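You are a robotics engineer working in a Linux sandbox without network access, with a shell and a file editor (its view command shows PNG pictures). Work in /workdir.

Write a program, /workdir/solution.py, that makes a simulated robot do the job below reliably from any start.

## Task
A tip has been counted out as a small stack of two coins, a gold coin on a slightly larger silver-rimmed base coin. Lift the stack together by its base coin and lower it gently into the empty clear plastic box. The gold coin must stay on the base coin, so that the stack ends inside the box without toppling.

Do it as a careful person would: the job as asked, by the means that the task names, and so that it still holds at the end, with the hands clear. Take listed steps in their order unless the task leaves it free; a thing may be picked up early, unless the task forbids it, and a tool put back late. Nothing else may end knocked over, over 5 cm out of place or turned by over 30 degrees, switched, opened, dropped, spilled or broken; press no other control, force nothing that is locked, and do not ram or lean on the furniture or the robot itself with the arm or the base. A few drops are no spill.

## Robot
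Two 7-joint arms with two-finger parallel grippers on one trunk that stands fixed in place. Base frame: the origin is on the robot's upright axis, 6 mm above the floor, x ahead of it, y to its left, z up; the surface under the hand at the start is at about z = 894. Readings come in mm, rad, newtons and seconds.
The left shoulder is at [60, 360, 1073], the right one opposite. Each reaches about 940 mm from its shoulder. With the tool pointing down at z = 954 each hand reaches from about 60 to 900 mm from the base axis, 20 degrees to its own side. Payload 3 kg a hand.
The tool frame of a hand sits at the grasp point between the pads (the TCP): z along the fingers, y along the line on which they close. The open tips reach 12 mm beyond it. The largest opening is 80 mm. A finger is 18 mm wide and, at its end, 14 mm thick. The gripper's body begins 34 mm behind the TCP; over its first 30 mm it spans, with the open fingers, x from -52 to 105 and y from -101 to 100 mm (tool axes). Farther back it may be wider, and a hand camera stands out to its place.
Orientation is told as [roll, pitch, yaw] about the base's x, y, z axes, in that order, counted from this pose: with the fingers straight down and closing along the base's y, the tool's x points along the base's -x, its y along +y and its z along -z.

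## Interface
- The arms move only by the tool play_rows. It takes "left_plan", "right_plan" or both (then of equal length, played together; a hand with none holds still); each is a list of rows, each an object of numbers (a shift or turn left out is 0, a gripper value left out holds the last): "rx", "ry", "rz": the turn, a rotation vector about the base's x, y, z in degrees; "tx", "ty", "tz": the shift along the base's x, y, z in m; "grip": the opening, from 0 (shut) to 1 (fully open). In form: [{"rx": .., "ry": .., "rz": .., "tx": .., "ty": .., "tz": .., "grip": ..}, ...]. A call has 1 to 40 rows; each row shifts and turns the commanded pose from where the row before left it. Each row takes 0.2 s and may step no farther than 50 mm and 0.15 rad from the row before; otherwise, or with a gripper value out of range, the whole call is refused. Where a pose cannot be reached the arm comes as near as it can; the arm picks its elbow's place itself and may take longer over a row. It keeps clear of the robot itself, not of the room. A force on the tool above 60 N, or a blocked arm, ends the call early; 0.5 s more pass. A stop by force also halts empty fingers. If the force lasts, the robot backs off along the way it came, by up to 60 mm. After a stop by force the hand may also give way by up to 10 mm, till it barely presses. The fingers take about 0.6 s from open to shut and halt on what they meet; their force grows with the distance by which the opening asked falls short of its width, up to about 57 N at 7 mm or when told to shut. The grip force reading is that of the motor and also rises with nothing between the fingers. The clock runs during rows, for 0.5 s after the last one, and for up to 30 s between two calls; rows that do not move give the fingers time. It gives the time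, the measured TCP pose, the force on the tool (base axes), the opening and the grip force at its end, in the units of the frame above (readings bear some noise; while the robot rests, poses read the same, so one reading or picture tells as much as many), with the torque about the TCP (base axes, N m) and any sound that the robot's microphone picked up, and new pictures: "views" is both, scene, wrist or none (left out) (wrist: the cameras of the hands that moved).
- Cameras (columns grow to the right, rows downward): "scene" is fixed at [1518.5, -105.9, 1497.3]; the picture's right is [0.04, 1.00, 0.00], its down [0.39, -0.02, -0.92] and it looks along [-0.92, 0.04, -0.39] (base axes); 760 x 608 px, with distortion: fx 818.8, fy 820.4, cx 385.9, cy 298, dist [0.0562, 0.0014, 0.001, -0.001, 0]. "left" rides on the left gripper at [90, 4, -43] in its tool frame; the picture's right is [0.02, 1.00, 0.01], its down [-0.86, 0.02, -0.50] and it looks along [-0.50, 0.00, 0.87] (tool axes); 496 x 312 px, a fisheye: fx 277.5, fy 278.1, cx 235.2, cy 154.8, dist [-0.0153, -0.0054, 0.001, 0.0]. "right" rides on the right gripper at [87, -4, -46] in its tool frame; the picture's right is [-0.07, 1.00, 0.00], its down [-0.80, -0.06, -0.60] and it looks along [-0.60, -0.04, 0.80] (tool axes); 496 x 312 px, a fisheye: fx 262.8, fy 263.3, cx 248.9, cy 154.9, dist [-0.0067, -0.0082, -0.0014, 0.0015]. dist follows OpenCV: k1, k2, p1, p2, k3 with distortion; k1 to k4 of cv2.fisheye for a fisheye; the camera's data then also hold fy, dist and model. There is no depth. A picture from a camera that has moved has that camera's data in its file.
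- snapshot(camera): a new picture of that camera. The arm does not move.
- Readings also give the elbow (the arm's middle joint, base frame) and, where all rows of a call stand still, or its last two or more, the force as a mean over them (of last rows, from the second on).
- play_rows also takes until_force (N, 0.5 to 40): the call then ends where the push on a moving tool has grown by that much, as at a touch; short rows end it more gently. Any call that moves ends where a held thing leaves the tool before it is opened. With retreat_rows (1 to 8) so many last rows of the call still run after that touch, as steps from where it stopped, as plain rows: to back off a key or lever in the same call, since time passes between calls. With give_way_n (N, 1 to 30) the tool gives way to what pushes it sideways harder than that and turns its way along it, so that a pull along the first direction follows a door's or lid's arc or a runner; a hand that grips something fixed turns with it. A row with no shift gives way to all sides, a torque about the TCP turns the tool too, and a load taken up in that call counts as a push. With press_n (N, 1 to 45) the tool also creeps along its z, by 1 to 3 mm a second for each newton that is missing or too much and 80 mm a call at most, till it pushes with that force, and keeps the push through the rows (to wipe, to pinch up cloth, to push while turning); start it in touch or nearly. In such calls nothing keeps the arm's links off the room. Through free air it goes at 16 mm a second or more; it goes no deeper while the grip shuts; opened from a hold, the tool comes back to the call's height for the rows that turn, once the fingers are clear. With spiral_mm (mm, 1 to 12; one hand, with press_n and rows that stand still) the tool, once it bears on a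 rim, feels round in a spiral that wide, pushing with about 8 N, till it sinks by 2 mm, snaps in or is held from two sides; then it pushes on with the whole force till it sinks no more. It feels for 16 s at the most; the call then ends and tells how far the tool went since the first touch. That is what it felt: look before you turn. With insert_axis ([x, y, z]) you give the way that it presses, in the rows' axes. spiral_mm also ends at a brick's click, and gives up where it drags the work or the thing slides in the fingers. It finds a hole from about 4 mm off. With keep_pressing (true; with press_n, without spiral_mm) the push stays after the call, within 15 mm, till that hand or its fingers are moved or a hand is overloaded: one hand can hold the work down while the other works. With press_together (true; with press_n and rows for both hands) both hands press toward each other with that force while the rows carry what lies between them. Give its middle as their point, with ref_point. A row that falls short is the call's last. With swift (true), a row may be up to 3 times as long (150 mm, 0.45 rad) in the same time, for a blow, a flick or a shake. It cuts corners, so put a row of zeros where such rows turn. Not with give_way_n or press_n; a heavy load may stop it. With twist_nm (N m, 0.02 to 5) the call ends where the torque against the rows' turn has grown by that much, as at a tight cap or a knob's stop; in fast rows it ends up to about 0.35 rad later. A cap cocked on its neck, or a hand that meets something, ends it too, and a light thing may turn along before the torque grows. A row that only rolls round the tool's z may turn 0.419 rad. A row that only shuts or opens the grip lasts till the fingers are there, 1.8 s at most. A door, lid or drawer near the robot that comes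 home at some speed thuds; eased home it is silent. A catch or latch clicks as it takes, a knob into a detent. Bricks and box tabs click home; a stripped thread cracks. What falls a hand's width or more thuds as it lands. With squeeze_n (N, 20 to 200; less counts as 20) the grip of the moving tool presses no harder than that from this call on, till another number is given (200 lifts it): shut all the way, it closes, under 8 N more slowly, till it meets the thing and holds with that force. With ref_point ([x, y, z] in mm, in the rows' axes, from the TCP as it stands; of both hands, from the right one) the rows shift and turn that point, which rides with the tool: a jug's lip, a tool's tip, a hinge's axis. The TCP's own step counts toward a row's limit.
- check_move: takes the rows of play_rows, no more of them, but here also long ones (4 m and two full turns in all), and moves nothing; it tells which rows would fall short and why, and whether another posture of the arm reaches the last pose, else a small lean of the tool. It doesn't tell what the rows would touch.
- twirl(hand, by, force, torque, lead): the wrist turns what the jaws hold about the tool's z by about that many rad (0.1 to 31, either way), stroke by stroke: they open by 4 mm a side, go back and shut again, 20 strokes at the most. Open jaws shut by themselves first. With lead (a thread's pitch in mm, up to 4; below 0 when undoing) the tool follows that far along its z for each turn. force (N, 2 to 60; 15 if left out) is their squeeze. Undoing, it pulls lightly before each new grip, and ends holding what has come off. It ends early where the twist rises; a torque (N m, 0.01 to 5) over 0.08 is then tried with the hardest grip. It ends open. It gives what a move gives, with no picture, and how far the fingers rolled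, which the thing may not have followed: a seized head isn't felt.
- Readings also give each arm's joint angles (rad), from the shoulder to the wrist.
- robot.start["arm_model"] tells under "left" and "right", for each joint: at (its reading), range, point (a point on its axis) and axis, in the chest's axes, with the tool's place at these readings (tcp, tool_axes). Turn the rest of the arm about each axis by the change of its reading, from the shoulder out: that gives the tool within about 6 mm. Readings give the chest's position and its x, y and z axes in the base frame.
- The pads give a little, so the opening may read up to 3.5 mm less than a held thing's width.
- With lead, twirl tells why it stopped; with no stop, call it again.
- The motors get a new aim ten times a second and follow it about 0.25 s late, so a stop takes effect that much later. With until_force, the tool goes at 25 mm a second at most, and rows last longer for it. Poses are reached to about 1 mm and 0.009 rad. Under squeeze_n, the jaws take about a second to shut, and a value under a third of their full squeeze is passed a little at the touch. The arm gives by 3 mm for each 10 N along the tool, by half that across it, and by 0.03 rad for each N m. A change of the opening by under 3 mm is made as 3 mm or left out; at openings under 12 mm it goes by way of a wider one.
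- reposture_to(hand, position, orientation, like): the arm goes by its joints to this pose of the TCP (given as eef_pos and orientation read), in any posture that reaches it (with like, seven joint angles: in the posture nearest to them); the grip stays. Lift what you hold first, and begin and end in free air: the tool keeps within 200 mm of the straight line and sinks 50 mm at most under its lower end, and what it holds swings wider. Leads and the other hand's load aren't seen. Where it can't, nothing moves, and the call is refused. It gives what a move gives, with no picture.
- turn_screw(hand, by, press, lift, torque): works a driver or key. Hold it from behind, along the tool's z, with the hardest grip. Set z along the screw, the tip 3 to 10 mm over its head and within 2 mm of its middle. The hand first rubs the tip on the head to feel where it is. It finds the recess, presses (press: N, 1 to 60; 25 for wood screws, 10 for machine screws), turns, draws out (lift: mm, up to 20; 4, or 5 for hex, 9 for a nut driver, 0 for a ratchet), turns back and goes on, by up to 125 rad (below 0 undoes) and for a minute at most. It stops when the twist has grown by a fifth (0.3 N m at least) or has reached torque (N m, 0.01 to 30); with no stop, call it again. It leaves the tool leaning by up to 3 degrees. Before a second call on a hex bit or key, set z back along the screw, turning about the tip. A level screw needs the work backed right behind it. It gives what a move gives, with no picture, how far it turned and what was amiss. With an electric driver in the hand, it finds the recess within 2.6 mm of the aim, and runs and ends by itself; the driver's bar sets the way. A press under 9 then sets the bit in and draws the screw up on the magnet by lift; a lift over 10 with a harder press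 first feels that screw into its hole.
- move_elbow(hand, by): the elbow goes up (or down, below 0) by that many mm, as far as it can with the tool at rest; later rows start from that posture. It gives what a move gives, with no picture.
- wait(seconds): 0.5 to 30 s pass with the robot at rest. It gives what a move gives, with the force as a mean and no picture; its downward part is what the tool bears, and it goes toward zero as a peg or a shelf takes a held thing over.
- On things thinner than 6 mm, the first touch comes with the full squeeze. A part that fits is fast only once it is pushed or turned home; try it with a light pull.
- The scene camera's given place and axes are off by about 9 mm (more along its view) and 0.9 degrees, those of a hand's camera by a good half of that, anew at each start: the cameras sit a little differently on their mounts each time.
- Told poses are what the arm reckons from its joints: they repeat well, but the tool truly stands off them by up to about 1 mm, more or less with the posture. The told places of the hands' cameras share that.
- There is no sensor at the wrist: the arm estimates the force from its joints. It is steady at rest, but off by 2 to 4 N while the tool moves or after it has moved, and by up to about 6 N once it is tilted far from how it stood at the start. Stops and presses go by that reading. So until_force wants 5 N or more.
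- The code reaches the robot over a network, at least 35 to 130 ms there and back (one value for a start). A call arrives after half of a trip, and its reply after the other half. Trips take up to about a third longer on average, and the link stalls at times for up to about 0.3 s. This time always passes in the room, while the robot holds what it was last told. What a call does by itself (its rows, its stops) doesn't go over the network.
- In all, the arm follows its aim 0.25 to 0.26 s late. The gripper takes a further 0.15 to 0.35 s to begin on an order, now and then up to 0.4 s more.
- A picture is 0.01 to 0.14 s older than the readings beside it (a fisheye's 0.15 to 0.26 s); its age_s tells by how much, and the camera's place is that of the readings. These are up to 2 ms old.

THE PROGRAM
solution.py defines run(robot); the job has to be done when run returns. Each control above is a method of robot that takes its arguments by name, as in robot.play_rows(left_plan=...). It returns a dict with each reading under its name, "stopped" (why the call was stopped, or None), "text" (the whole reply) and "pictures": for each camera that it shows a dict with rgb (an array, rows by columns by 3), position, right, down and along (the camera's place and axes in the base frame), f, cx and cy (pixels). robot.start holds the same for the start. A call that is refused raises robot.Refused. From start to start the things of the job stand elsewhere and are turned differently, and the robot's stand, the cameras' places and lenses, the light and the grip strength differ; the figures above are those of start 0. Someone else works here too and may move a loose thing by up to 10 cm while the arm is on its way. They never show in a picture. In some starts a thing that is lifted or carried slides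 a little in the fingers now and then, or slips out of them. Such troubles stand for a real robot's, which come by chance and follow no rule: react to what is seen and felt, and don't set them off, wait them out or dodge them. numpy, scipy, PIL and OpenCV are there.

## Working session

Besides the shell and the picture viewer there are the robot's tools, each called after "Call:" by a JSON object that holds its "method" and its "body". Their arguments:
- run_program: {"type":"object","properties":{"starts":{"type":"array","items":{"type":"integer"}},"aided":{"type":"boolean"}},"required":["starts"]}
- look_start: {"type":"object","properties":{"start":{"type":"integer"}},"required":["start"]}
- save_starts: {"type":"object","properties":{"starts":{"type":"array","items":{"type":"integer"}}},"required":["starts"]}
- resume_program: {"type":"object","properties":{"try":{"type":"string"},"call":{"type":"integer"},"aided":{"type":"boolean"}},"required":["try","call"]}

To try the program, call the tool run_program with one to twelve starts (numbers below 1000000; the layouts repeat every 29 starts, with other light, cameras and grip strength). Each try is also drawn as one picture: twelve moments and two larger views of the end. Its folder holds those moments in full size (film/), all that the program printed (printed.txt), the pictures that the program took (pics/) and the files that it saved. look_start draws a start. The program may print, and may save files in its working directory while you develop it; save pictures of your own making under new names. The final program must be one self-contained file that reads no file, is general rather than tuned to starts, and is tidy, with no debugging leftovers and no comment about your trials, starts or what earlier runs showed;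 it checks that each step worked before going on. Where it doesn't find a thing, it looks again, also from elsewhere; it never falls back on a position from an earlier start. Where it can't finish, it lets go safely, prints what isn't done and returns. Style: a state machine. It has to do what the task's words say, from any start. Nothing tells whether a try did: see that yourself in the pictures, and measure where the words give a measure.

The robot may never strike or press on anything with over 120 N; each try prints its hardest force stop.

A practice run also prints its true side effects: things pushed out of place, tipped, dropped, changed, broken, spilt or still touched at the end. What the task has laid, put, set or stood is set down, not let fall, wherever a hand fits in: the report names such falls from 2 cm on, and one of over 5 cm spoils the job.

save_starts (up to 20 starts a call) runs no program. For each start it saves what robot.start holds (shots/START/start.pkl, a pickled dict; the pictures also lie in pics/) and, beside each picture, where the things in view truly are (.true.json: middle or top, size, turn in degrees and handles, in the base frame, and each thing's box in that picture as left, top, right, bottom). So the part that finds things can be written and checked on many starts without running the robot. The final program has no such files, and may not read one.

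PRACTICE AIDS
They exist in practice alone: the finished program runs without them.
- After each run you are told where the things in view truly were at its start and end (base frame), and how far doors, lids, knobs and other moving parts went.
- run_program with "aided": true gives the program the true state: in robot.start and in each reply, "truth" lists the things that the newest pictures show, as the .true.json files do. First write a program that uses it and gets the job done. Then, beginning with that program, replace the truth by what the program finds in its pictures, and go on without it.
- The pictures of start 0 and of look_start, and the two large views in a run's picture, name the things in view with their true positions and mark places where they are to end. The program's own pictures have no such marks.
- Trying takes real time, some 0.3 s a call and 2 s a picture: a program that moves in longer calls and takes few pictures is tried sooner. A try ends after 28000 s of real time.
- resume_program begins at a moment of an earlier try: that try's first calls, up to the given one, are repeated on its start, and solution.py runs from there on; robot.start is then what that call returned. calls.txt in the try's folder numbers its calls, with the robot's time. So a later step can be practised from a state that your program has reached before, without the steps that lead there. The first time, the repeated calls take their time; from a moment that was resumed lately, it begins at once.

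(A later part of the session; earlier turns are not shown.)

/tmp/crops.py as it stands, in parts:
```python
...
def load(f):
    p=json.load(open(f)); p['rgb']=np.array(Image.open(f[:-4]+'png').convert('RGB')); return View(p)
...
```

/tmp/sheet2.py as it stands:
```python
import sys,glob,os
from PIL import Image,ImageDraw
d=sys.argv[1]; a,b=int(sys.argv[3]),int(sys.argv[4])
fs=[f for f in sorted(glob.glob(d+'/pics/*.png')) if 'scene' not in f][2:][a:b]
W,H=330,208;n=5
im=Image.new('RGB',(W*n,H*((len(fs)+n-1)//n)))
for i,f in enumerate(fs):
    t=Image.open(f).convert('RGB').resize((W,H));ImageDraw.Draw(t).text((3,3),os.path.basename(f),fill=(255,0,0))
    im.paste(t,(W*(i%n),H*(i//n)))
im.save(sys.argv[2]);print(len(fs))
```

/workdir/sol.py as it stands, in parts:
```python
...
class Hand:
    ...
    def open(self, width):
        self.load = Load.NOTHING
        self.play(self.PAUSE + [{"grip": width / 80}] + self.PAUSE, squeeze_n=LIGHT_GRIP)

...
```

Call:
{"method": "resume_program", "body": {"try": "076_start274", "call": 92, "aided": true}}

```text
start 274: the program ran to its end; ended at 233 s after 1 calls; force stops 0; side effects: tub coin was pushed out of place; picture: runs/085_start274/film.png
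truly, at the start (base frame, mm): two euro coin middle [697.0, 161.0, 912.0], turned -83.0 degrees; note box middle [722.0, -22.0, 949.0], turned -136.0 degrees; fifty cent coin middle [697.0, 161.0, 914.0], turned -83.0 degrees; receipt pad middle [697.0, 161.0, 908.0], turned -83.0 degrees; pay out key middle [855.0, 205.0, 938.0], slid to -0.0 (shut 0.0, open 2.0); plus key middle [867.0, -154.0, 924.0], slid to -0.0 (shut 0.0, open 2.0)
truly, at the end (base frame, mm): two euro coin middle [722.0, -23.0, 909.0], turned 53.0 degrees; note box middle [722.0, -22.0, 949.0], turned -137.0 degrees; fifty cent coin middle [722.0, -23.0, 911.0], turned -176.0 degrees; player card middle [836.0, 41.0, 952.0], turned -91.0 degrees; player card middle [872.0, 40.0, 952.0], turned -91.0 degrees; zero key middle [858.0, -70.0, 924.0], slid to -0.0 (shut 0.0, open 2.0); receipt pad middle [697.0, 162.0, 908.0], turned -84.0 degrees; comma key middle [861.0, -98.0, 924.0], slid to -0.0 (shut 0.0, open 2.0); player card middle [908.0, 39.0, 952.0], turned -91.0 degrees; one key middle [884.0, -67.0, 924.0], slid to -0.0 (shut 0.0, open 2.0); equals key middle [864.0, -126.0, 924.0], slid to -0.0 (shut 0.0, open 2.0); two key middle [887.0, -95.0, 924.0], slid to -0.0 (shut 0.0, open 2.0); ok key middle [861.0, 154.0, 938.0], slid to -0.0 (shut 0.0, open 2.0); card rack middle [906.0, 39.0, 918.0], turned -91.0 degrees; four key middle [909.0, -64.0, 924.0], slid to -0.0 (shut 0.0, open 2.0); plus key middle [867.0, -154.0, 924.0], slid to -0.0 (shut 0.0, open 2.0)
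truly, parts that move: pay out key slides from 0 (shut) to 2 (open) mm: -0 at the start, -0 to -0 on the way, -0 at the end; plus key slides from 0 (shut) to 2 (open) mm: -0 at the start, -0 to -0 on the way, -0 at the end; ok key slides from 0 (shut) to 2 (open) mm: -0 at the start, -0 to -0 on the way, -0 at the end; plus ten key slides from 0 (shut) to 2 (open) mm: -0 at the start, -0 to -0 on the way, -0 at the end; plus five key slides from 0 (shut) to 2 (open) mm: -0 at the start, -0 to -0 on the way, -0 at the end; zero key slides from 0 (shut) to 2 (open) mm: -0 at the start, -0 to -0 on the way, -0 at the end; one key slides from 0 (shut) to 2 (open) mm: -0 at the start, -0 to -0 on the way, -0 at the end; comma key slides from 0 (shut) to 2 (open) mm: -0 at the start, -0 to -0 on the way, -0 at the end
{'name': 'two euro coin', 'centre': [722.0, -23.0, 909.0], 'size': [26.0, 26.0, 2.0], 'yaw': 53.0, 'tilt': 180, 'foot_top_z': [908.0, 910.0]}
{'name': 'fifty cent coin', 'centre': [722.0, -23.0, 911.0], 'size': [24.0, 24.0, 2.0], 'yaw': -176.0, 'tilt': 0, 'foot_top_z': [910.0, 912.0]}
```

```bash
cd /workdir && cp sol.py solution.py; python3 - <<'E'
import glob,pickle
for f in sorted(glob.glob('runs/*/hold.pkl')):
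    L=pickle.load(open(f,'rb')); print(f,' '.join('%d/%.0f:%s'%(s,F,'ok' if w2>w-.7 else 'SLIP@%.0f'%t) for s,w,F,t,w2 in L))
for f in sorted(glob.glob('runs/0[23]*/drops.pkl')):
    L=pickle.load(open(f,'rb'))
    try: print(f[5:-10],len(L),sum(l[1]['w']<=23.3 for l in L),end=' | ')
    except Exception as e: print(f,e)
E
echo; python3 drops4.py runs/026_start* runs/027_start* runs/028_start* runs/029_start* runs/030_start* runs/031_start* runs/038_start* | cut -c1-48; sed -n 19,27p runs/075_start261/calls.txt | tr '\n' ';'; sed -n '/def put_back/,/def make_room/p' src/g_job.py; python3 /tmp/sheet2.py runs/076_start275 /tmp/s275.png 8 38
```

```text
runs/015_start0/hold.pkl 200/57:ok 35/33:ok 200/56:ok 35/34:ok 200/57:ok 35/33:SLIP@4 200/57:SLIP@2 35/33:ok 200/56:ok 35/34:ok 200/57:ok 35/33:ok 200/57:ok 35/33:ok 200/57:ok 35/33:ok 200/56:ok 35/33:SLIP@5
runs/015_start1/hold.pkl 200/44:ok 35/34:SLIP@12 200/44:ok 35/34:SLIP@9 200/44:ok 35/34:SLIP@11 200/44:SLIP@3 35/34:SLIP@2 200/44:ok 35/35:ok 200/44:SLIP@1 35/34:ok 200/44:ok 35/34:SLIP@1 200/44:SLIP@5 35/32:ok 200/44:ok 35/34:SLIP@2 200/44:ok 35/34:ok 200/44:ok 35/33:SLIP@8 200/44:ok 35/33:ok
runs/015_start14/hold.pkl 200/64:ok 35/32:ok 200/64:ok 35/32:ok 200/64:ok 35/31:ok 200/64:ok 35/32:ok 200/64:ok 35/31:ok 200/64:ok 35/32:ok 200/64:ok 35/30:ok 200/64:ok 35/31:ok 200/63:ok 35/30:ok 200/64:ok 35/31:ok 200/64:ok 35/32:ok 200/64:ok 35/32:ok
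runs/015_start17/hold.pkl 200/20:SLIP@4 35/20:SLIP@5 200/20:ok 35/20:ok 200/20:SLIP@1 35/20:ok 200/20:SLIP@4 35/20:SLIP@8 200/21:SLIP@8 35/20:ok 200/19:ok 35/20:SLIP@5 200/20:SLIP@8 35/20:SLIP@3 200/20:SLIP@4 35/20:ok 200/20:SLIP@1 35/20:SLIP@4 200/20:ok 35/20:SLIP@8
runs/015_start2/hold.pkl 200/53:ok 35/31:SLIP@2 200/53:ok 35/31:SLIP@10 200/53:ok 35/31:ok 200/53:ok 35/31:ok 200/53:ok 35/31:SLIP@5 200/53:ok 35/31:SLIP@8 200/53:ok 35/31:ok 200/53:ok 35/31:SLIP@6 200/53:SLIP@9 35/31:ok 200/53:ok 35/31:SLIP@8 200/53:ok 35/32:SLIP@10 200/52:SLIP@5 35/31:ok
runs/015_start25/hold.pkl 200/23:SLIP@9 35/24:ok 200/23:SLIP@4 35/24:ok 200/23:ok 35/23:ok 200/23:ok 35/23:ok 200/23:ok 35/23:SLIP@5 200/23:SLIP@6 35/23:SLIP@11 200/23:SLIP@6 35/23:SLIP@4 200/23:SLIP@2 35/23:ok 200/23:SLIP@2 35/23:ok 200/23:ok 35/22:SLIP@6 200/24:SLIP@6 35/23:ok 200/23:ok 35/23:ok

19 55.6 s play_rows;20 57.8 s play_rows;21 58.8 s play_rows;22 61.1 s play_rows;23 62.9 s play_rows;24 65.2 s play_rows;25 68.6 s play_rows;26 71.4 s play_rows;27 74.5 s play_rows;    def put_back(self):
        """Free the hand by laying its load down where it was picked up."""
        xy, z, yaw = self.pick_up
        self.travel(xy, CARRY_HEIGHT, yaw)
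        self.set_down(xy, z)
        return self.look_again(xy)

    def hand_over(self):
        """Lay the load down on a bare spot that both hands reach."""
        grid = square_grid((560, 0), 150, 5)
        bare = ndimage.distance_transform_edt(
            ~clutter(self.views, at_height(grid, self.counter)), sampling=5)
        reach = [hand.spare_reach(grid, self.counter + TRAVEL_HEIGHT) for hand in self.hands]
        from_pick_up = length(grid - self.pick_up[0])
        off_pad_edge = np.maximum(40 - from_pick_up, from_pick_up - 105)
        room = np.min([bare - 40, self.box.distance(grid) - 70, off_pad_edge, *reach], 0)
        xy = grid[np.unravel_index(room.argmax(), room.shape)]
        yaw = self.yaw_beside_box(Coin(at_height(xy, self.counter), []))
        if room.max() < 0 or yaw is None or not self.reachable(self.box.xy):
            return self.fail("the box is out of reach")
        self.travel(xy, CARRY_HEIGHT, yaw)
        self.set_down(xy, self.counter + TIP + 3)
        return self.look_again(xy)

    def make_room(self):
30Traceback (most recent call last):
  File "<stdin>", line 3, in <module>
  File "<stdin>", line 3, in <genexpr>
ValueError: too many values to unpack (expected 5)
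Traceback (most recent call last):
  File "/workdir/drops4.py", line 4, in <module>
    for c,pre,off,sh,tf,tt in pickle.load(open(d+'/drops.pkl','rb')):
                                          ~~~~^^^^^^^^^^^^^^^^^^^^^
FileNotFoundError: [Errno 2] No such file or directory: 'runs/029_start6387/drops.pkl'
```

View /tmp/s275.png

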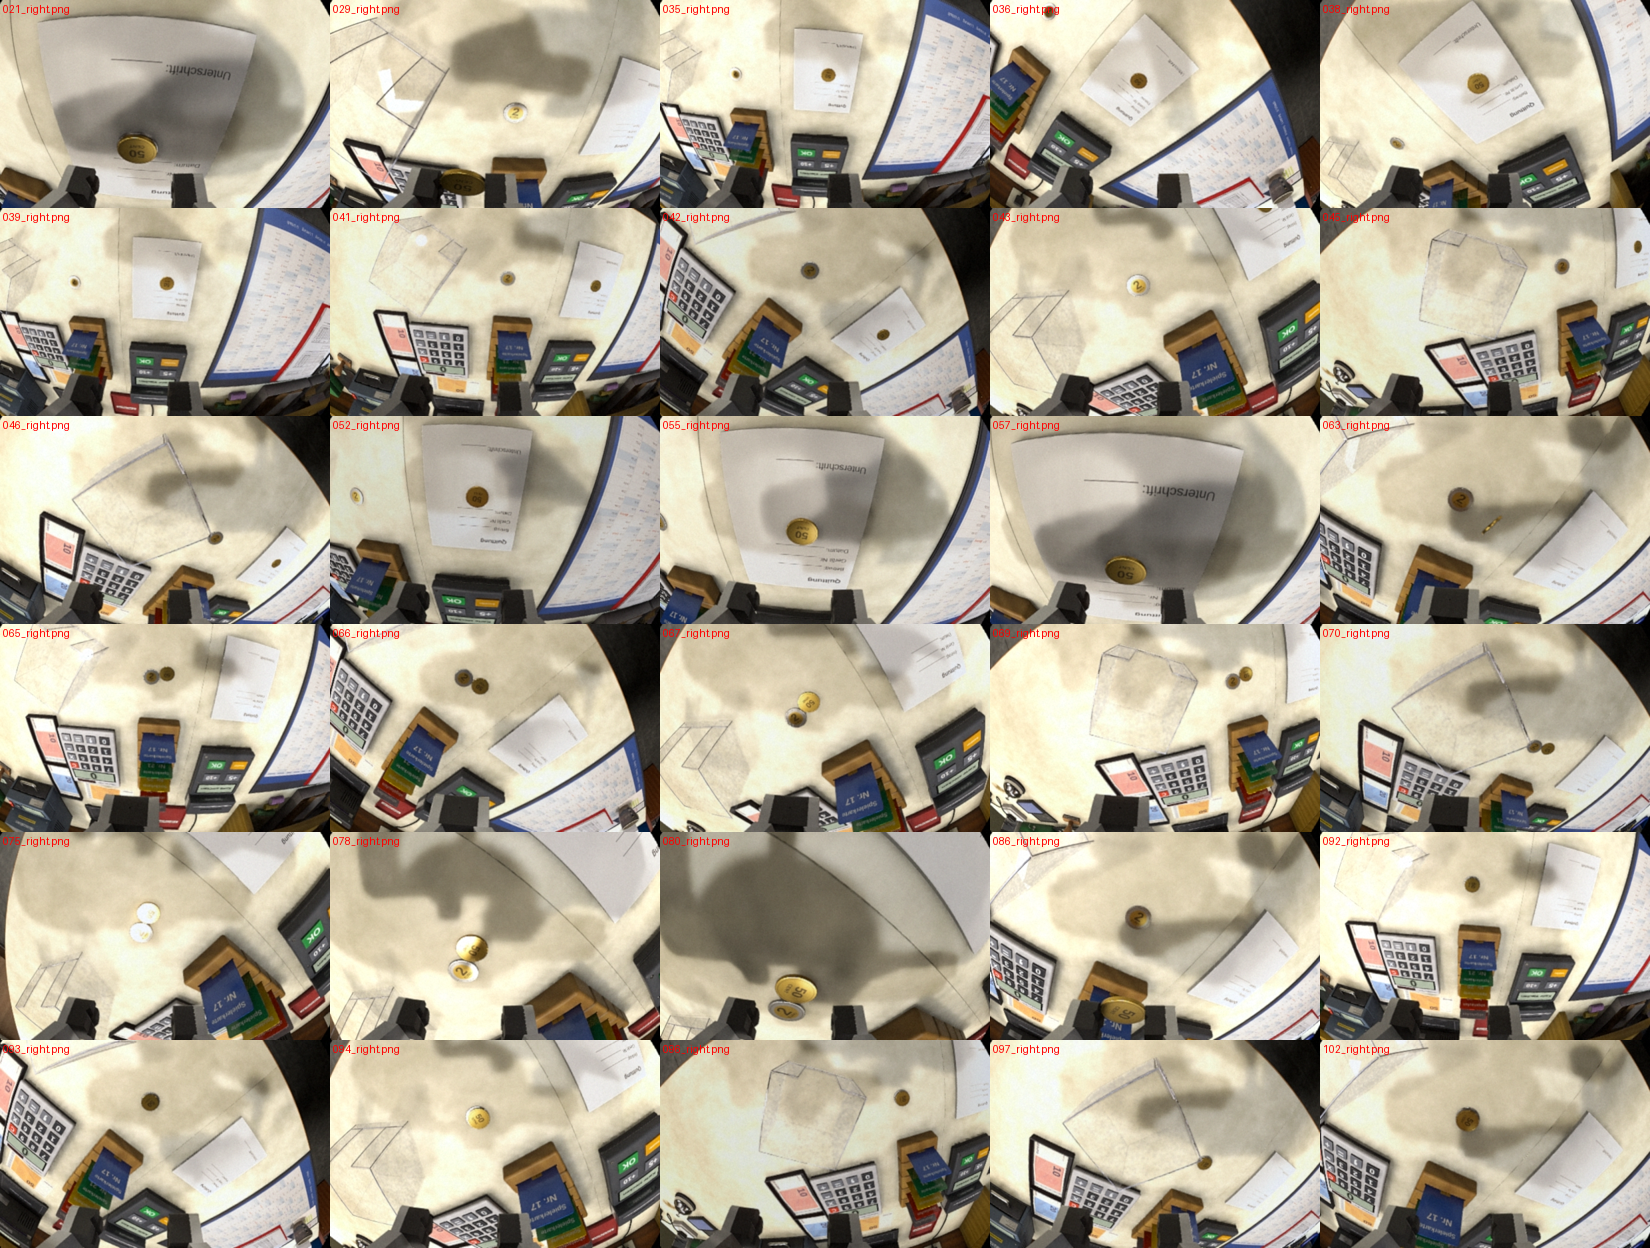

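```bash
cd /workdir && for r in 017 018 025 026 027 028 029 030 031 038; do ds=$(ls runs/${r}_*/drops.pkl 2>/dev/null | sed 's#/drops.pkl##'); echo "-- $r"; python3 drops4.py $ds 2>&1 | tail -14 | cut -c1-50; done; cat exp_wall.py | cut -c1-190 | head -50; cat src/e_plan.py
```

```text
-- 017
Traceback (most recent call last):
  File "/workdir/drops4.py", line 4, in <module>
    for c,pre,off,sh,tf,tt in pickle.load(open(d+'
        ^^^^^^^^^^^^^^^^^^
ValueError: not enough values to unpack (expected 
-- 018
Traceback (most recent call last):
  File "/workdir/drops4.py", line 4, in <module>
    for c,pre,off,sh,tf,tt in pickle.load(open(d+'
        ^^^^^^^^^^^^^^^^^^
ValueError: not enough values to unpack (expected 
-- 025
mid                    n 16 >2.5: 7 >9: 5   X.X..,
-- 026
hand=right             n 94 >2.5: 32 >9: 10   ..XX
on=pad                 n 78 >2.5: 1 >9: 0   ......
on=wall                n 66 >2.5: 24 >9: 4   o.oo.
-- 027
t=0 sq=20              n 64 >2.5: 20 >9: 8   . | o
t=0 sq=55              n 67 >2.5: 20 >9: 5   . | .
t=0.4 sq=20            n 32 >2.5: 12 >9: 5    | ..
t=0.4 sq=55            n 34 >2.5: 12 >9: 3    | ..
t=2                    n 30 >2.5: 25 >9: 16    | X
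-- 028
sq=20                  n 1 >2.5: 1 >9: 0    | o | 
-- 029
op=27.5                n 28 >2.5: 9 >9: 4   ..o...
sq=0                   n 28 >2.5: 4 >9: 0   ...,..
sq=20                  n 27 >2.5: 14 >9: 3   oo.o.
sq=200 op=60           n 28 >2.5: 10 >9: 4   .X...
up=-1.5                n 28 >2.5: 8 >9: 3   .,..X.
up=0.5                 n 25 >2.5: 9 >9: 5   .X.,XX
up=1.0                 n 12 >2.5: 4 >9: 2   ,.....
-- 030
sq=-24.4               n 125 >2.5: 27 >9: 7   .Xo.
sq=-24.4 op=60         n 63 >2.5: 16 >9: 6   oo..o
sq=-25.2               n 19 >2.5: 10 >9: 5   .XoX.
sq=55 ease=22.0        n 61 >2.5: 22 >9: 8   .o,..
-- 031
sq=-22.5               n 112 >2.5: 28 >9: 6   oX..
sq=-24.4               n 130 >2.5: 36 >9: 8   ....
sq=55                  n 113 >2.5: 28 >9: 8   oo..
sq=55 ease=1           n 109 >2.5: 31 >9: 7   o.o.
-- 038
dx=0 sq=55             n 195 >2.5: 48 >9: 9   ,...
dx=18 sq=55            n 200 >2.5: 44 >9: 7   .oo.
dx=8 sq=55             n 198 >2.5: 43 >9: 8   ....
Z={'tx':0.}
wrap=lambda y:(y+110)%180-110
class W:
    def __init__(s,robot):
        s.K={}; s.upd(robot.start); s.a=Arm(robot,'left'); s.robot=robot
    def upd(s,r):
        s.seen=set()
        for n in('two euro coin','fifty cent coin','note box','receipt pad'):
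            t=truth(r,n) if r.get('truth') else None
            if t: s.K[n[0]]=t; s.seen.add(n[0])
        LOG.clear(); return r
    C=property(lambda s:np.array(s.K['t']['centre'][:2],float))
    G=property(lambda s:np.array(s.K['f' if 'f' in s.K else 't']['centre'][:2],float))
    B=property(lambda s:np.array(s.K['n']['centre'][:2],float))
    def topple(s):
        a=s.a; o=Arm(s.robot,'right'); o.go([380,-480,1250]); a.last=o.last
        T=s.T=s.K['n']['foot_top_z'][0]
        for p in (s.C,s.B,s.C,s.B): s.upd(a.go([*p,T+150],0,hold=6,views='wrist'))
        opts=[]
        for k in (1,2,3):
            h=s.K['n']['yaw']+90*k
            for sg in (1,-1):
                yaw=(h+90*sg+180)%360-180
                if abs((yaw+180-s.K['n']['yaw']+180)%360-180)>45: opts.append((abs(yaw),yaw,h))
        _,yaw,h=min(opts); hd=lambda d:np.array([np.cos(np.radians(d)),np.sin(np.radians(d))])
        p=s.B+45*hd(h)
        a.go([*p,T+130],yaw,grip=24,hold=3); a.go([*p,T+66],yaw,step=10,hold=1)
        a.play([{'grip':0},Z],squeeze_n=60)
        a.go([*p,T+150],yaw,step=15)
        q=np.array([530.,-40])+45*hd(h+90-yaw)
        a.go([*q,T+150],90)
        R=Rot.from_euler('zx',[90,-75],degrees=True)
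        a.go([*q,T+120],R,hold=1)
        a.go([*q,T+68],R,step=5,until_force=12);
        a.play([{'grip':.3},Z,Z])
        a.go(a.pos+[0,70,5],R,step=8); a.go(a.pos+[0,0,100],R); a.go([*q,T+230],90)
        s.upd(a.go([*q,T+230],0,hold=1,views='wrist'));
        s.S=s.K['n']['foot_top_z'][1]
    def over(s,p,z,yaw,op=None):
        a=s.a
        if np.linalg.norm(a.pos[:2]-p)>25 and (a.pos[2]<s.S+8 or z<s.S+8):
            a.go([*a.pos[:2],s.S+35]); a.go([*p,s.S+35],yaw)
        elif a.pos[2]<z-3: a.go([*a.pos[:2],z])
        return a.go([*p,z],yaw,grip=op,hold=1)
    def pick(s,p,yaw,op=36,k='t',sq=20,up=0):
        a=s.a; z=s.K[k]['foot_top_z'][0]+12
        if abs(z-12-s.S)<5: z=s.S+12
        s.over(p,z+9,yaw,op)
        for _ in range(4):
            a.go([*p,z-4],yaw,step=1.2,until_force=5)


# ---------------------------------------------------- choosing the hand's turn

YAWS = np.radians(np.arange(-170, 171, 2.0))


def body_gap(points, xy, yaw):
    """The level distance of points from the body of a hand that stands at xy."""
    local = turned(points - xy, -yaw)
    return np.min([length(np.maximum(np.abs(local - middle) - half, 0))
                   for middle, half in BODY_PARTS], 0)


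def crowding(views, xy, z):
    """For each of YAWS, the area (cm^2) of what may stand in the body's way at this height."""
    step = 5.0
    grid = square_grid(xy, 140, step)
    taken = clutter(views, at_height(grid, z))
    past_front_edge = np.logical_or.accumulate(~taken, 0)
    overlap = np.maximum(1 - body_gap(grid[taken & past_front_edge], xy, YAWS[:, None]) / 10, 0)
    return overlap.sum(1) * (step / 10) ** 2


def unevenness(coin):
    """For each of YAWS, how unlike the ground under the two fingertips looks (a span of 1).

    One fingertip on the pad's edge keeps both from a coin that lies beside the pad.
    """
    tip = lattice(np.arange(-10, 11, 2), np.arange(16, 49, 2)).reshape(-1, 2)
    offsets = at_height(turned(tip, YAWS[:, None]), 0.0)

    def yellowness(points):
        views = [disc.view for disc in coin.sightings]
        return np.mean([view.sample(view.tones, view.project(points))[..., 1] for view in views], 0)

    change = yellowness(coin.place + offsets) - yellowness(coin.place - offsets)
    unlike = np.minimum(np.abs(change), 0.1).mean(1)
    return unlike / max(np.ptp(unlike), 0.025)


def box_gaps(box, xy):
    """For each of YAWS, the gap between the box and the body of a hand beside it."""
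    floor = box.floor()
    walls = np.vstack([floor[0], floor[-1], floor[:, 0], floor[:, -1]])
    return body_gap(walls, xy, YAWS[:, None]).min(1)


def finger_gaps(box, xy):
    """For each of YAWS, the gap between the box's walls and the fingers inside it."""
    corners = xy + turned(FINGER_CORNERS, YAWS[:, None])
    return -box.distance(corners).max(1) - BOX_WALL
```

```bash
cd /workdir && cmp sol.py solution.py && wc -l src/*.py && cat src/g_job.py
```

```text
   42 src/a_head.py
  168 src/b_view.py
  128 src/c_box.py
  160 src/d_coin.py
   52 src/e_plan.py
  170 src/f_hand.py
  622 src/g_job.py
 1342 total


# ------------------------------------------------------------ the state machine

class State(Enum):
    SURVEY = auto()
    DECIDE = auto()
    FIND_GOLD = auto()
    FIND_BOX = auto()
    APPROACH = auto()
    GRIP = auto()
    LIFT = auto()
    CARRY = auto()
    HOVER = auto()
    LOWER = auto()
    RELEASE = auto()
    FINISH = auto()
    # for when something has slipped or been moved
    AFTER_SLIP = auto()
    AFTER_BLOCK = auto()
    GLANCE_FOR_BASE = auto()
    FIND_BASE = auto()
    RESTACK = auto()
    PUT_BACK = auto()
    HAND_OVER = auto()
    MAKE_ROOM = auto()
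    RETURN_BOX = auto()
    TIP_BOX = auto()
    GIVE_UP = auto()
    END = auto()


class Job:
    """Each state is the method of its name, which returns the next state."""

    MAX_VISITS = 30
    SEARCH_SPOTS = [np.array([x, y], float) for x in (680, 540) for y in (0, 220, -220)]
    # The hand's turns and heights for a close look at a coin.
    COIN_LOOKS = ((0.7, 190), (-0.7, 135), (0.8, 135), (0.0, 135), (1.3, 150), (-1.3, 150),
                  (0.35, 170), (-0.35, 170), (1.8, 135), (-1.8, 135), (2.3, 150), (-2.3, 150))

    def __init__(self, robot):
        self.robot = robot
        self.hands = [Hand(robot, side) for side in SHOULDERS]
        self.hand = None
        self.counter = ROUGH_COUNTER_Z
        self.views = deque(maxlen=10)       # the latest views from above
        self.gold = self.base = self.box = self.last_box = None
        self.coin_hints, self.box_hints = [], []
        self.aim = None                     # where the fingers go down next
        self.pick_up = None                 # the hand's place and turn at its last grip
        self.tried_yaws = []                # since the last grip that found a coin
        self.misses = []                    # where the fingers have shut on nothing
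        self.apart = False                  # the gold coin is not on the base coin
        self.base_last_seen = None
        self.shaken = False                 # the coins may lie off each other's centre
        self.cross_yaw = None               # the turn for the second of two centring grips
        self.box_confirmed = self.box_rechecked = self.box_tipped = False
        self.box_slid = np.zeros(2)         # how far the hand has moved the box
        self.problem = None

    def run(self):
        state, visits = State.SURVEY, Counter()
        while state is not State.END and visits[State.GIVE_UP] < 3:
            if visits[state] >= self.MAX_VISITS and state is not State.DECIDE:
                state = self.fail(f"the step {state.name} came up too often")
            visits[state] += 1
            try:
                state = getattr(self, state.name.lower())()
            except Slipped:
                state = State.GIVE_UP if self.problem else State.AFTER_SLIP
            except (Blocked, self.robot.Refused):
                state = State.GIVE_UP if self.problem else State.AFTER_BLOCK
        if self.problem:
            print(f"Not done: the coins are not seen stacked in the box; {self.problem}.")
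        else:
            print("Done: the coins lie stacked in the box.")

    # The plain way

    def survey(self):
        """Guess from the first pictures where things are, and take the hand that reaches them."""
        pictures = self.robot.start["pictures"]
        self.views.extend(View(pictures[hand.side], hand.mount) for hand in self.hands)
        views = [*self.views, View(pictures["scene"])]
        ahead, half = np.array([600.0, 0.0]), 330
        discs = [[(disc.xy, disc.roundness ** 4)
                  for disc in find_discs(view, ahead, half, self.counter + STACK_TOP)]
                 for view in views]
        boxes = [[(box.xy, box.score ** 3)
                  for box in find_boxes(view, ahead, half, self.counter, free_height=True)]
                 for view in views]
        self.coin_hints, self.box_hints = self.best_agreed(discs), self.best_agreed(boxes)
        self.take_hand(self.best_hand(self.coin_hints + self.box_hints or [ahead]))
        return State.DECIDE

    def decide(self):
        """Choose the next step by what the hand holds and what is known."""
        load = self.hand.load
        if load is Load.NOTHING and not self.gold:
            return State.FIND_GOLD
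        if self.apart and not self.base:
            return State.GLANCE_FOR_BASE if load is Load.GOLD else State.FIND_BASE
        if not self.box:
            return State.FIND_BOX
        if load is Load.NOTHING:
            return self.decide_pick_up()
        goal = self.base if self.apart else self.box
        if self.spare_reach(self.hand, goal.xy) < 0:
            return State.HAND_OVER
        return State.CARRY if self.box.distance(goal.xy) < 0 else State.RESTACK

    def decide_pick_up(self):
        if self.box.distance(self.gold.xy) < 0:
            leaning = self.apart and length(self.base.xy - self.gold.xy) < 2 * GOLD_RADIUS
            if leaning and not self.box_tipped:
                return State.TIP_BOX
            return State.RETURN_BOX if length(self.box_slid) > 30 else State.FINISH
        goal = self.base if self.apart else self.box
        for places in ([self.gold.xy, goal.xy], [self.gold.xy]):
            if self.spare_reach(self.hand, places) > 0:
                return State.MAKE_ROOM if self.hemmed_in() else State.APPROACH
            if self.spare_reach(self.best_hand(places), places) > 0:
                self.take_hand(self.best_hand(places))
                return self.look_again(self.gold.xy)
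        return self.fail("they are out of reach")

    def find_gold(self):
        gold, self.box = self.search_coin(GOLD_RADIUS), None
        if not gold:
            return self.fail("the gold coin can't be found")
        self.note_gold(gold)
        offset = self.gold.base_offset()
        if offset is not None:
            self.apart = length(offset) > BASE_RADIUS
            self.base = Coin(at_height(self.gold.xy + offset, self.gold.place[2] - 1), [])
        return State.DECIDE

    def find_box(self):
        """Take for the box only what shows as one from two sides."""
        for spot in self.box_hints + self.SEARCH_SPOTS:
            first = self.look_for_box(spot, 200, -0.4)
            guesses = find_boxes(first, spot, 180, self.counter, free_height=True)
            for guess in [guess for guess in guesses if shows_box(first, guess)][:2]:
                views = [self.look_for_box(guess.xy, 170, 0.4), first]
                options = find_boxes(views[0], guess.xy, 120, guess.foot)[:2] + [guess]
                box = max((refine_box(views, option, free_height=True) for option in options),
                          key=lambda option: option.score)
                if box.score > 0.3 and all(shows_box(view, box) for view in views):
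                    self.note_box(box)
                    return State.DECIDE
        return self.fail("the box can't be found")

    def approach(self):
        """Bring the open fingers down over the gold coin, checking that it is still there."""
        hand = self.hand
        shift, yaw = self.way_to_grip()
        self.tried_yaws.append(yaw)
        self.travel(self.gold.xy + shift, TRAVEL_HEIGHT, yaw)
        hand.open(40 + 2 * length(shift))
        for height in (TRAVEL_HEIGHT - STACK_TOP, 65, 26):
            hand.sink_to(self.gold.xy + shift, self.gold.place[2] + height)
            view = hand.look()
            disc = measure_disc(view, self.gold.xy, self.gold.place[2])
            if disc and length(disc.xy - self.gold.xy) > 6:
                return self.look_again(disc.xy)
            self.add_sighting(disc)
        self.aim = self.gold.xy + shift
        still_there = disc or shows_gold(view, self.gold.place)
        return State.GRIP if still_there else self.look_again(self.aim)

    def grip(self):
        """Shut the fingers with their tips on the surface; the opening tells what they hold."""
        hand = self.hand
        due = self.gold.place[2] - GOLD_THICK - BASE_THICK + TIP
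        hand.touch_down(self.aim, due, doubt=12)
        self.pick_up, error = (hand.xy, hand.z, hand.yaw), hand.z - due
        hand.shut(FIRM_GRIP)
        if hand.load is Load.STACK and not hand.calibrated:
            self.correct_heights(error)
        if hand.load is Load.NOTHING:
            self.misses.append(hand.xy)
        else:
            as_expected = self.apart == (hand.load is Load.GOLD)
            self.apart = hand.load is Load.GOLD
            self.tried_yaws, self.cross_yaw, self.box_rechecked = [], None, False
            if self.shaken and not self.apart and not self.missed_at(hand.xy):
                self.shaken, self.cross_yaw = False, hand.yaw + np.pi / 2
            elif as_expected:
                return State.LIFT
        hand.open(40)
        return self.look_again(hand.xy)

    def lift(self):
        self.travel(self.hand.xy, CARRY_HEIGHT, self.hand.yaw)
        return State.DECIDE

    def carry(self):
        """Stop short of the box, so that only a load that is still whole goes over it."""
        hand = self.hand
        aim, yaw = self.way_into_box()
        share = np.mean(self.box.distance(np.linspace(hand.xy, aim)) > 30)
        if share > 0.2:
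            self.travel(hand.xy + share * (aim - hand.xy), CARRY_HEIGHT, yaw)
        return State.HOVER

    def hover(self):
        """Hold the load over the box, and check that the box still stands there."""
        self.box_confirmed = False
        self.aim, yaw = self.way_into_box()
        self.travel(self.aim, CARRY_HEIGHT, yaw, views="wrist")
        view = self.hand.look(CloseView)
        seen = refine_box([view], self.box.shifted(best_shift(view, self.box)), step=0.8)
        if length(seen.xy - self.box.xy) < 7 and seen.score > 0.15:
            views = [view, *self.box.views[-2:]]
            self.box = refine_box(views, self.box, step=0.8, free_height=True)
            self.box_confirmed = True
        elif shows_box(view, seen):
            self.note_box(seen)
            return self.look_again()
        elif not self.box_rechecked:
            self.box, self.box_rechecked = None, True
            return self.look_again()
        if self.apart:
            self.base = self.base_in_box(view) or self.base
        self.aim, yaw = self.way_into_box()
        if abs(yaw - self.hand.yaw) > 0.06 or length(self.aim - self.hand.xy) > 4:
            self.travel(self.aim, CARRY_HEIGHT, yaw)
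        return State.LOWER

    def lower(self):
        """Go down into the box until the hand's body meets the rim."""
        hand, deepest = self.hand, self.box.rim - PALM
        if self.box_confirmed:
            hand.move(self.aim, deepest + 6, hand.yaw, stride=10)
        hand.touch_down(self.aim, deepest, doubt=3)
        return State.RELEASE

    def release(self):
        self.hand.open(30)
        self.apart = False
        return self.look_again(self.hand.xy)

    def finish(self):
        if self.apart:
            return self.fail("the gold coin lies in it, but not on the base coin")
        self.withdraw()
        return State.END

    # Recoveries

    def after_slip(self):
        """Take the coins to be apart until a look shows otherwise."""
        self.shaken = self.apart = True
        return self.look_again(self.hand.xy)

    def after_block(self):
        self.box = None
        return self.look_again()

    def glance_for_base(self):
        """Unless the base coin shows in the box, free the hand for a search."""
        hand = self.hand
        self.base = self.box and self.base_in_box(hand.look())
        if not self.base:
            return State.PUT_BACK
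        self.aim = self.base.xy
        fits = np.interp(hand.yaw, YAWS, finger_gaps(self.box, self.aim)) > 2
        return State.LOWER if fits and hand.z < self.box.rim else State.DECIDE

    def find_base(self):
        """A base coin that shows nowhere may be under the gold coin after all."""
        self.base = self.search_coin(CORE_RADIUS, not_at=self.gold.xy)
        if self.base:
            self.base_last_seen = self.base.xy
        elif self.base_last_seen is None or length(self.base_last_seen - self.gold.xy) < 20:
            self.apart = False
        else:
            return self.fail("the base coin can't be found")
        return State.DECIDE

    def restack(self):
        """Lay the gold coin back on the base coin."""
        yaw = self.yaw_beside_box(self.base)
        if yaw is None:
            return State.PUT_BACK
        self.travel(self.base.xy, CARRY_HEIGHT, yaw, views="wrist")
        base = self.spot_base(self.hand.look(), self.base.xy, 15, self.base.place[2]) or self.base
        self.set_down(base.xy, base.place[2] + TIP)
        self.shaken, self.apart, self.base_last_seen = True, False, None
        return self.look_again(base.xy)

    def put_back(self):
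        """Free the hand by laying its load down where it was picked up."""
        xy, z, yaw = self.pick_up
        self.travel(xy, CARRY_HEIGHT, yaw)
        self.set_down(xy, z)
        return self.look_again(xy)

    def hand_over(self):
        """Lay the load down on a bare spot that both hands reach."""
        grid = square_grid((560, 0), 150, 5)
        bare = ndimage.distance_transform_edt(
            ~clutter(self.views, at_height(grid, self.counter)), sampling=5)
        reach = [hand.spare_reach(grid, self.counter + TRAVEL_HEIGHT) for hand in self.hands]
        from_pick_up = length(grid - self.pick_up[0])
        off_pad_edge = np.maximum(40 - from_pick_up, from_pick_up - 105)
        room = np.min([bare - 40, self.box.distance(grid) - 70, off_pad_edge, *reach], 0)
        xy = grid[np.unravel_index(room.argmax(), room.shape)]
        yaw = self.yaw_beside_box(Coin(at_height(xy, self.counter), []))
        if room.max() < 0 or yaw is None or not self.reachable(self.box.xy):
            return self.fail("the box is out of reach")
        self.travel(xy, CARRY_HEIGHT, yaw)
        self.set_down(xy, self.counter + TIP + 3)
        return self.look_again(xy)

    def make_room(self):
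        """Slide the box away from a coin that has fallen too near it for the hand."""
        box, hemmed = self.box, self.hemmed_in()
        coins = np.array([coin.xy for coin in (self.gold, self.base)
                          if coin and box.distance(coin.xy) > 0])
        kept_off = np.minimum(box.distance(coins), BASE_RADIUS + 8) - 0.5
        turn_costs = self.turn_costs(hemmed)
        grid = square_grid(box.xy, 190, 4)
        things = grid[clutter(self.views, at_height(grid, box.foot))]

        def cost(shift):
            way = [box.shifted(shift * share) for share in np.linspace(0.1, 1, 6)]
            if (any((step.distance(coins) < kept_off).any() for step in way)
                    or self.spare_reach(self.hand, way[-1].xy) < 0):
                return np.inf
            in_the_way = np.any([step.distance(things) < 12 for step in way], 0).sum()
            best_turn = np.min(turn_costs[box_gaps(way[-1], hemmed.xy) > 12], initial=np.inf)
            return best_turn + length(shift) / 30 + in_the_way / 4

        shift = min((distance * way for distance in (25, 45, 65, 85, 110)
                     for way in heading(np.arange(24) * np.pi / 12)), key=cost)
        if cost(shift) == np.inf:
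            return self.fail("a coin lies too near the box for the hand")
        self.slide_box(shift)
        return self.look_again(self.gold.xy)

    def return_box(self):
        self.slide_box(-self.box_slid)
        return self.look_again(self.box_hints[0])

    def tip_box(self):
        """Let the coins slide into a corner, base coin first: a leaning gold coin mounts it."""
        hand = self.hand
        corners = heading(self.box.yaw + np.arange(0.5, 4) * np.pi / 2)
        downhill = corners[np.argmax(corners @ (self.base.xy - self.gold.xy))]
        self.take_box()
        self.box_tipped, self.apart = True, False
        xy, low, high, yaw = hand.xy, hand.z, hand.z + 80, hand.yaw
        wrist_swing = 160 * downhill
        spot = hand.within_reach(xy + wrist_swing, high) - wrist_swing
        try:
            hand.move(spot, high, yaw, above=high, stride=15)
            hand.tip(downhill)
        finally:
            hand.play(hand.rows_through([(xy, high, yaw, 5), (xy, low, yaw, 5)]), until_force=15)
            hand.open(24)
        return self.look_again(self.box.xy + BOX_HALF * downhill)

    def give_up(self):
        try:
            if self.hand.load is not Load.NOTHING:
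                self.put_back()
            if length(self.box_slid) > 30:
                self.box = self.last_box
                self.return_box()
        finally:
            self.withdraw()
        return State.END

    # What is known

    def fail(self, problem):
        self.problem = problem
        return State.GIVE_UP

    def note_gold(self, gold):
        self.gold = gold
        if self.pick_up is None and not self.box:
            self.counter = gold.place[2] - STACK_TOP

    def add_sighting(self, disc):
        """Refine the gold coin's place and the camera's mount, if this sighting is a clear one."""
        if disc and not disc.glare and disc.roundness > 0.8:
            sightings = self.gold.sightings + [disc]
            self.note_gold(self.hand.locate(sightings, disc.place[2]) or self.gold)

    def note_box(self, box):
        self.box = self.last_box = box
        self.box_hints, self.counter = [box.xy], box.foot

    def correct_heights(self, error):
        """Finish the camera's calibration: things were felt this much higher than they looked."""
        hand, gold, box = self.hand, self.gold, self.box
        hand.calibrated = bool(hand.locate(gold.sightings, gold.place[2] + error, z_spread=0.3))
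        if hand.calibrated:
            raised = Box(box.xy, box.yaw, box.foot + error)
            self.note_box(refine_box(box.views, raised, free_height=True))

    def hint_at(self, xy):
        """Make this the first place to look for a coin."""
        self.coin_hints = [xy] + [old for old in self.coin_hints if length(old - xy) > 80][:1]

    def look_again(self, xy=None):
        if xy is not None:
            self.hint_at(xy)
        self.gold = self.base = None
        return State.DECIDE

    def spare_reach(self, hand, places):
        return np.min(hand.spare_reach(np.array(places), self.counter + TRAVEL_HEIGHT))

    def best_hand(self, places):
        return max(self.hands, key=lambda hand: self.spare_reach(hand, places))

    def reachable(self, xy, slack=0):
        return self.spare_reach(self.best_hand(xy), xy) > -slack

    def best_agreed(self, finds):
        """From each view's (place, weight) pairs, a list of the place that they back the most."""
        def backing(xy):
            return sum(max((weight / (1 + (length(xy - place) / 50) ** 2)
                            for place, weight in found), default=0) for found in finds)

        places = [xy for found in finds for xy, _ in found if self.reachable(xy, slack=40)]
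        return sorted(places, key=backing)[-1:]

    def missed_at(self, xy):
        """Whether a grip has failed here, as it does at most turns beside the pad's edge."""
        return any(length(xy - miss) < GOLD_RADIUS for miss in self.misses)

    def hemmed_in(self):
        """A coin so close beside the box that the hand can't get down to it, or None."""
        coins = [self.gold, self.base] if self.apart else [self.gold]
        return next((coin for coin in coins if self.box.distance(coin.xy) > 0
                     and self.yaw_beside_box(coin) is None), None)

    def veiled(self, xy, yaw, height):
        """Whether a hand held so over a coin would see it behind the box's wall or rim."""
        if not self.last_box:
            return False
        run = CAMERA_OUT * BOX_HEIGHT / (height + CAMERA_UP)
        distances = self.last_box.distance(np.linspace(xy, xy - run * heading(yaw), 6))
        return min(np.sign(distances[0]) * distances[1:]) < 0.7 * GOLD_RADIUS

    # Looking

    def look_from(self, xy, height, yaw):
        self.travel(self.hand.within_reach(xy, self.counter + height), height, yaw, views="wrist")
        self.views.append(self.hand.look())
        return self.views[-1]

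    def look_for_box(self, xy, height, yaw):
        """Look, and use the gold coin at the picture's side to calibrate the camera further."""
        view = self.look_from(xy, height, yaw)
        if self.gold and not self.hand.calibrated:
            self.add_sighting(measure_disc(view, self.gold.xy, self.gold.place[2]))
        return view

    def search_coin(self, radius, not_at=None):
        """Look from one place after another for the coin with a yellow disc of this radius."""
        hinted = [(spot, yaw) for yaw in (0.0, 0.8) for spot in self.coin_hints]
        for spot, yaw in hinted + [(spot, -0.3) for spot in self.SEARCH_SPOTS]:
            view = self.look_from(spot, SURVEY_HEIGHT, yaw)
            discs = [disc for disc in find_discs(view, spot, 220, self.counter + STACK_TOP - 2)
                     if disc.may_have_radius(radius) and self.reachable(disc.xy, slack=40)
                     and (not_at is None or length(disc.xy - not_at) > GOLD_RADIUS)]
            discs.sort(key=lambda disc: length(disc.xy - spot) / 400 - disc.roundness)
            for disc in discs[:2]:
                coin = self.examine(disc, radius)
                if coin and coin.has_radius(radius):
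                    self.hint_at(coin.xy)
                    return coin
        return None

    def examine(self, first, radius):
        """Look at a disc from several sides: the coin that it is, or None."""
        hand = self.hand
        needed, half = (3, 12) if hand.calibrated else (4, 35)
        sightings, place, misses = [] if first.glare else [first], first.place, 0
        for yaw, height in sorted(self.COIN_LOOKS, key=lambda look: self.veiled(first.xy, *look)):
            if misses > len(sightings) + 1 or not hand.can_turn(place[:2], yaw):
                continue
            discs = find_discs(self.look_from(place[:2], height, yaw), place[:2], half, place[2])
            disc = min((disc for disc in discs if disc.may_have_radius(radius)),
                       key=lambda disc: length(disc.place - place), default=None)
            if disc is None or disc.glare:
                misses += 0.5 if disc else 1
                continue
            sightings.append(disc)
            coin = hand.locate(sightings, first.place[2])
            if coin is None or len(sightings) == needed:
                return coin
            place = coin.place
        return None

    def base_in_box(self, view):
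        """Right under the fingers a faint spot will do, as a wall may veil the coin there."""
        box, z = self.box, self.box.foot + BOX_WALL + BASE_THICK
        faint = yellow_spots(view, self.hand.xy, 15, z, contrast=0.07)
        options = [self.spot_base(view, box.xy, BOX_HALF, z),
                   *(Coin(at_height(xy, z), []) for xy in faint)]
        return next((base for base in options if base and box.distance(base.xy) < 0), None)

    def spot_base(self, view, xy, half, z):
        """The base coin as one view shows it, or None."""
        for disc in find_discs(view, xy, half, z):
            coin = Coin(disc.place, [disc])
            if disc.roundness > 0.75 and coin.has_radius(CORE_RADIUS):
                self.base_last_seen = coin.xy
                self.hint_at(coin.xy)
                return coin
        return None

    # Moving

    def take_hand(self, hand):
        if self.hand:
            self.withdraw()
        self.hand = hand
        next(other for other in self.hands if other is not hand).park()

    def travel(self, xy, height, yaw, views="none"):
        self.hand.move(xy, self.counter + height, yaw, self.counter + CARRY_HEIGHT, views=views)

    def withdraw(self):
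        xy = self.hand.within_reach(self.hand.xy, self.counter + SURVEY_HEIGHT)
        self.travel(xy, SURVEY_HEIGHT, 0.0)

    def set_down(self, xy, z):
        """Lower the load until it rests, with the TCP at about z, and let go of it."""
        self.hand.touch_down(xy, z, doubt=7)
        self.hand.open(36)

    def take_box(self):
        """Take the box by the nearest of its whole walls."""
        hand, box = self.hand, self.box
        walls = box.xy + BOX_HALF * heading(box.yaw + np.arange(1, 4) * np.pi / 2)
        wall = max(walls, key=lambda xy: self.spare_reach(hand, xy))
        yaws = wrapped(bearing(wall - box.xy) + np.array([-0.5, 0.5]) * np.pi, 2 * np.pi)
        self.travel(wall, TRAVEL_HEIGHT, min(yaws[hand.can_turn(wall, yaws)], key=abs))
        hand.open(24)
        hand.sink_to(wall, box.rim - 12)
        hand.pinch()
        if hand.reading("grip_width") < BOX_WALL / 4:
            hand.open(24)
            raise Blocked

    def slide_box(self, shift):
        hand, box = self.hand, self.box
        self.take_box()
        start = hand.xy
        try:
            hand.move(start + shift, hand.z, hand.yaw, stride=6)
        finally:
            self.note_box(box.shifted(hand.xy - start))
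            self.box, self.box_slid = None, self.box_slid + hand.xy - start
            hand.open(24)

    def turn_costs(self, coin):
        """For each of YAWS, how ill it suits a hand that goes down to this coin, the box aside."""
        costs = np.abs(YAWS) + sum(weight * crowding(self.views, coin.xy, self.counter + height)
                                   for height, weight in ((TIP + PALM, 0.5), (80, 0.1)))
        if coin is self.gold:
            costs += sum(1 / (0.1 + np.abs(np.sin(YAWS - yaw))) for yaw in self.tried_yaws)
            if self.missed_at(coin.xy):
                costs += 40 * unevenness(coin)
        return np.where(self.hand.can_turn(coin.xy, YAWS), costs, np.inf)

    def yaw_beside_box(self, coin, wishes=0.0):
        """The best turn for going down to this coin; None if the box bars all the good ones."""
        gaps, unhindered = box_gaps(self.box, coin.xy), self.turn_costs(coin)
        costs = unhindered + np.where(gaps > 5, np.maximum(20 - gaps, 0) / 2, np.inf)
        return YAWS[np.argmin(costs + wishes)] if costs.min() < unhindered.min() + 12 else None

    def way_to_grip(self):
        """The fingers' shift from the gold coin's middle, and their turn.

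        A turn of the hand tilts its load a little, and coins that land tilted jump apart.
        So the best turn is one at which the fingers also fit into the box.
        """
        shift, wanted_yaw, weight, leeway = np.zeros(2), self.cross_yaw, 3, 0.0
        if self.base and length(self.base.xy - self.gold.xy) < 55:
            offset, weight = self.base.xy - self.gold.xy, 12
            if self.apart:      # keep the fingers off the base coin
                wanted_yaw, leeway = bearing(offset), np.arccos(25 / max(length(offset), 25))
            else:               # let them push the coins into line
                shift, wanted_yaw, self.shaken = offset / 2, bearing(offset) + np.pi / 2, True
        wishes = 3.5 * (self.room_in_box()[1] > 0.35)
        if wanted_yaw is not None:
            wishes += weight * np.maximum(np.abs(wrapped(YAWS - wanted_yaw, np.pi)), leeway)
        return shift, self.yaw_beside_box(self.gold, wishes)

    def room_in_box(self):
        """The place for the fingers, and for each of YAWS how far from the best fit they are.

        The place is the box's middle, or as nearly as can be over a base coin that lies in it.
        """
        box = self.box
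        over_base = self.apart and box.distance(self.base.xy) < 0
        for aim in np.linspace(self.base.xy if over_base else box.xy, box.xy, 20):
            gaps = np.where(self.hand.can_turn(aim, YAWS), finger_gaps(box, aim), -BOX_HALF)
            if gaps.max() > 2:
                break
        return aim, 1 - gaps / gaps.max() + crowding(self.views, aim, box.rim - 10) / 100

    def way_into_box(self):
        """The place and turn for the fingers. If they fit as they are, they are not turned."""
        aim, misfit = self.room_in_box()
        yaw = self.hand.yaw
        if np.interp(yaw, YAWS, misfit) > 0.5:
            yaw = YAWS[(30 * misfit + np.abs(YAWS - yaw)).argmin()]
        return aim, yaw


def run(robot):
    Job(robot).run()
```

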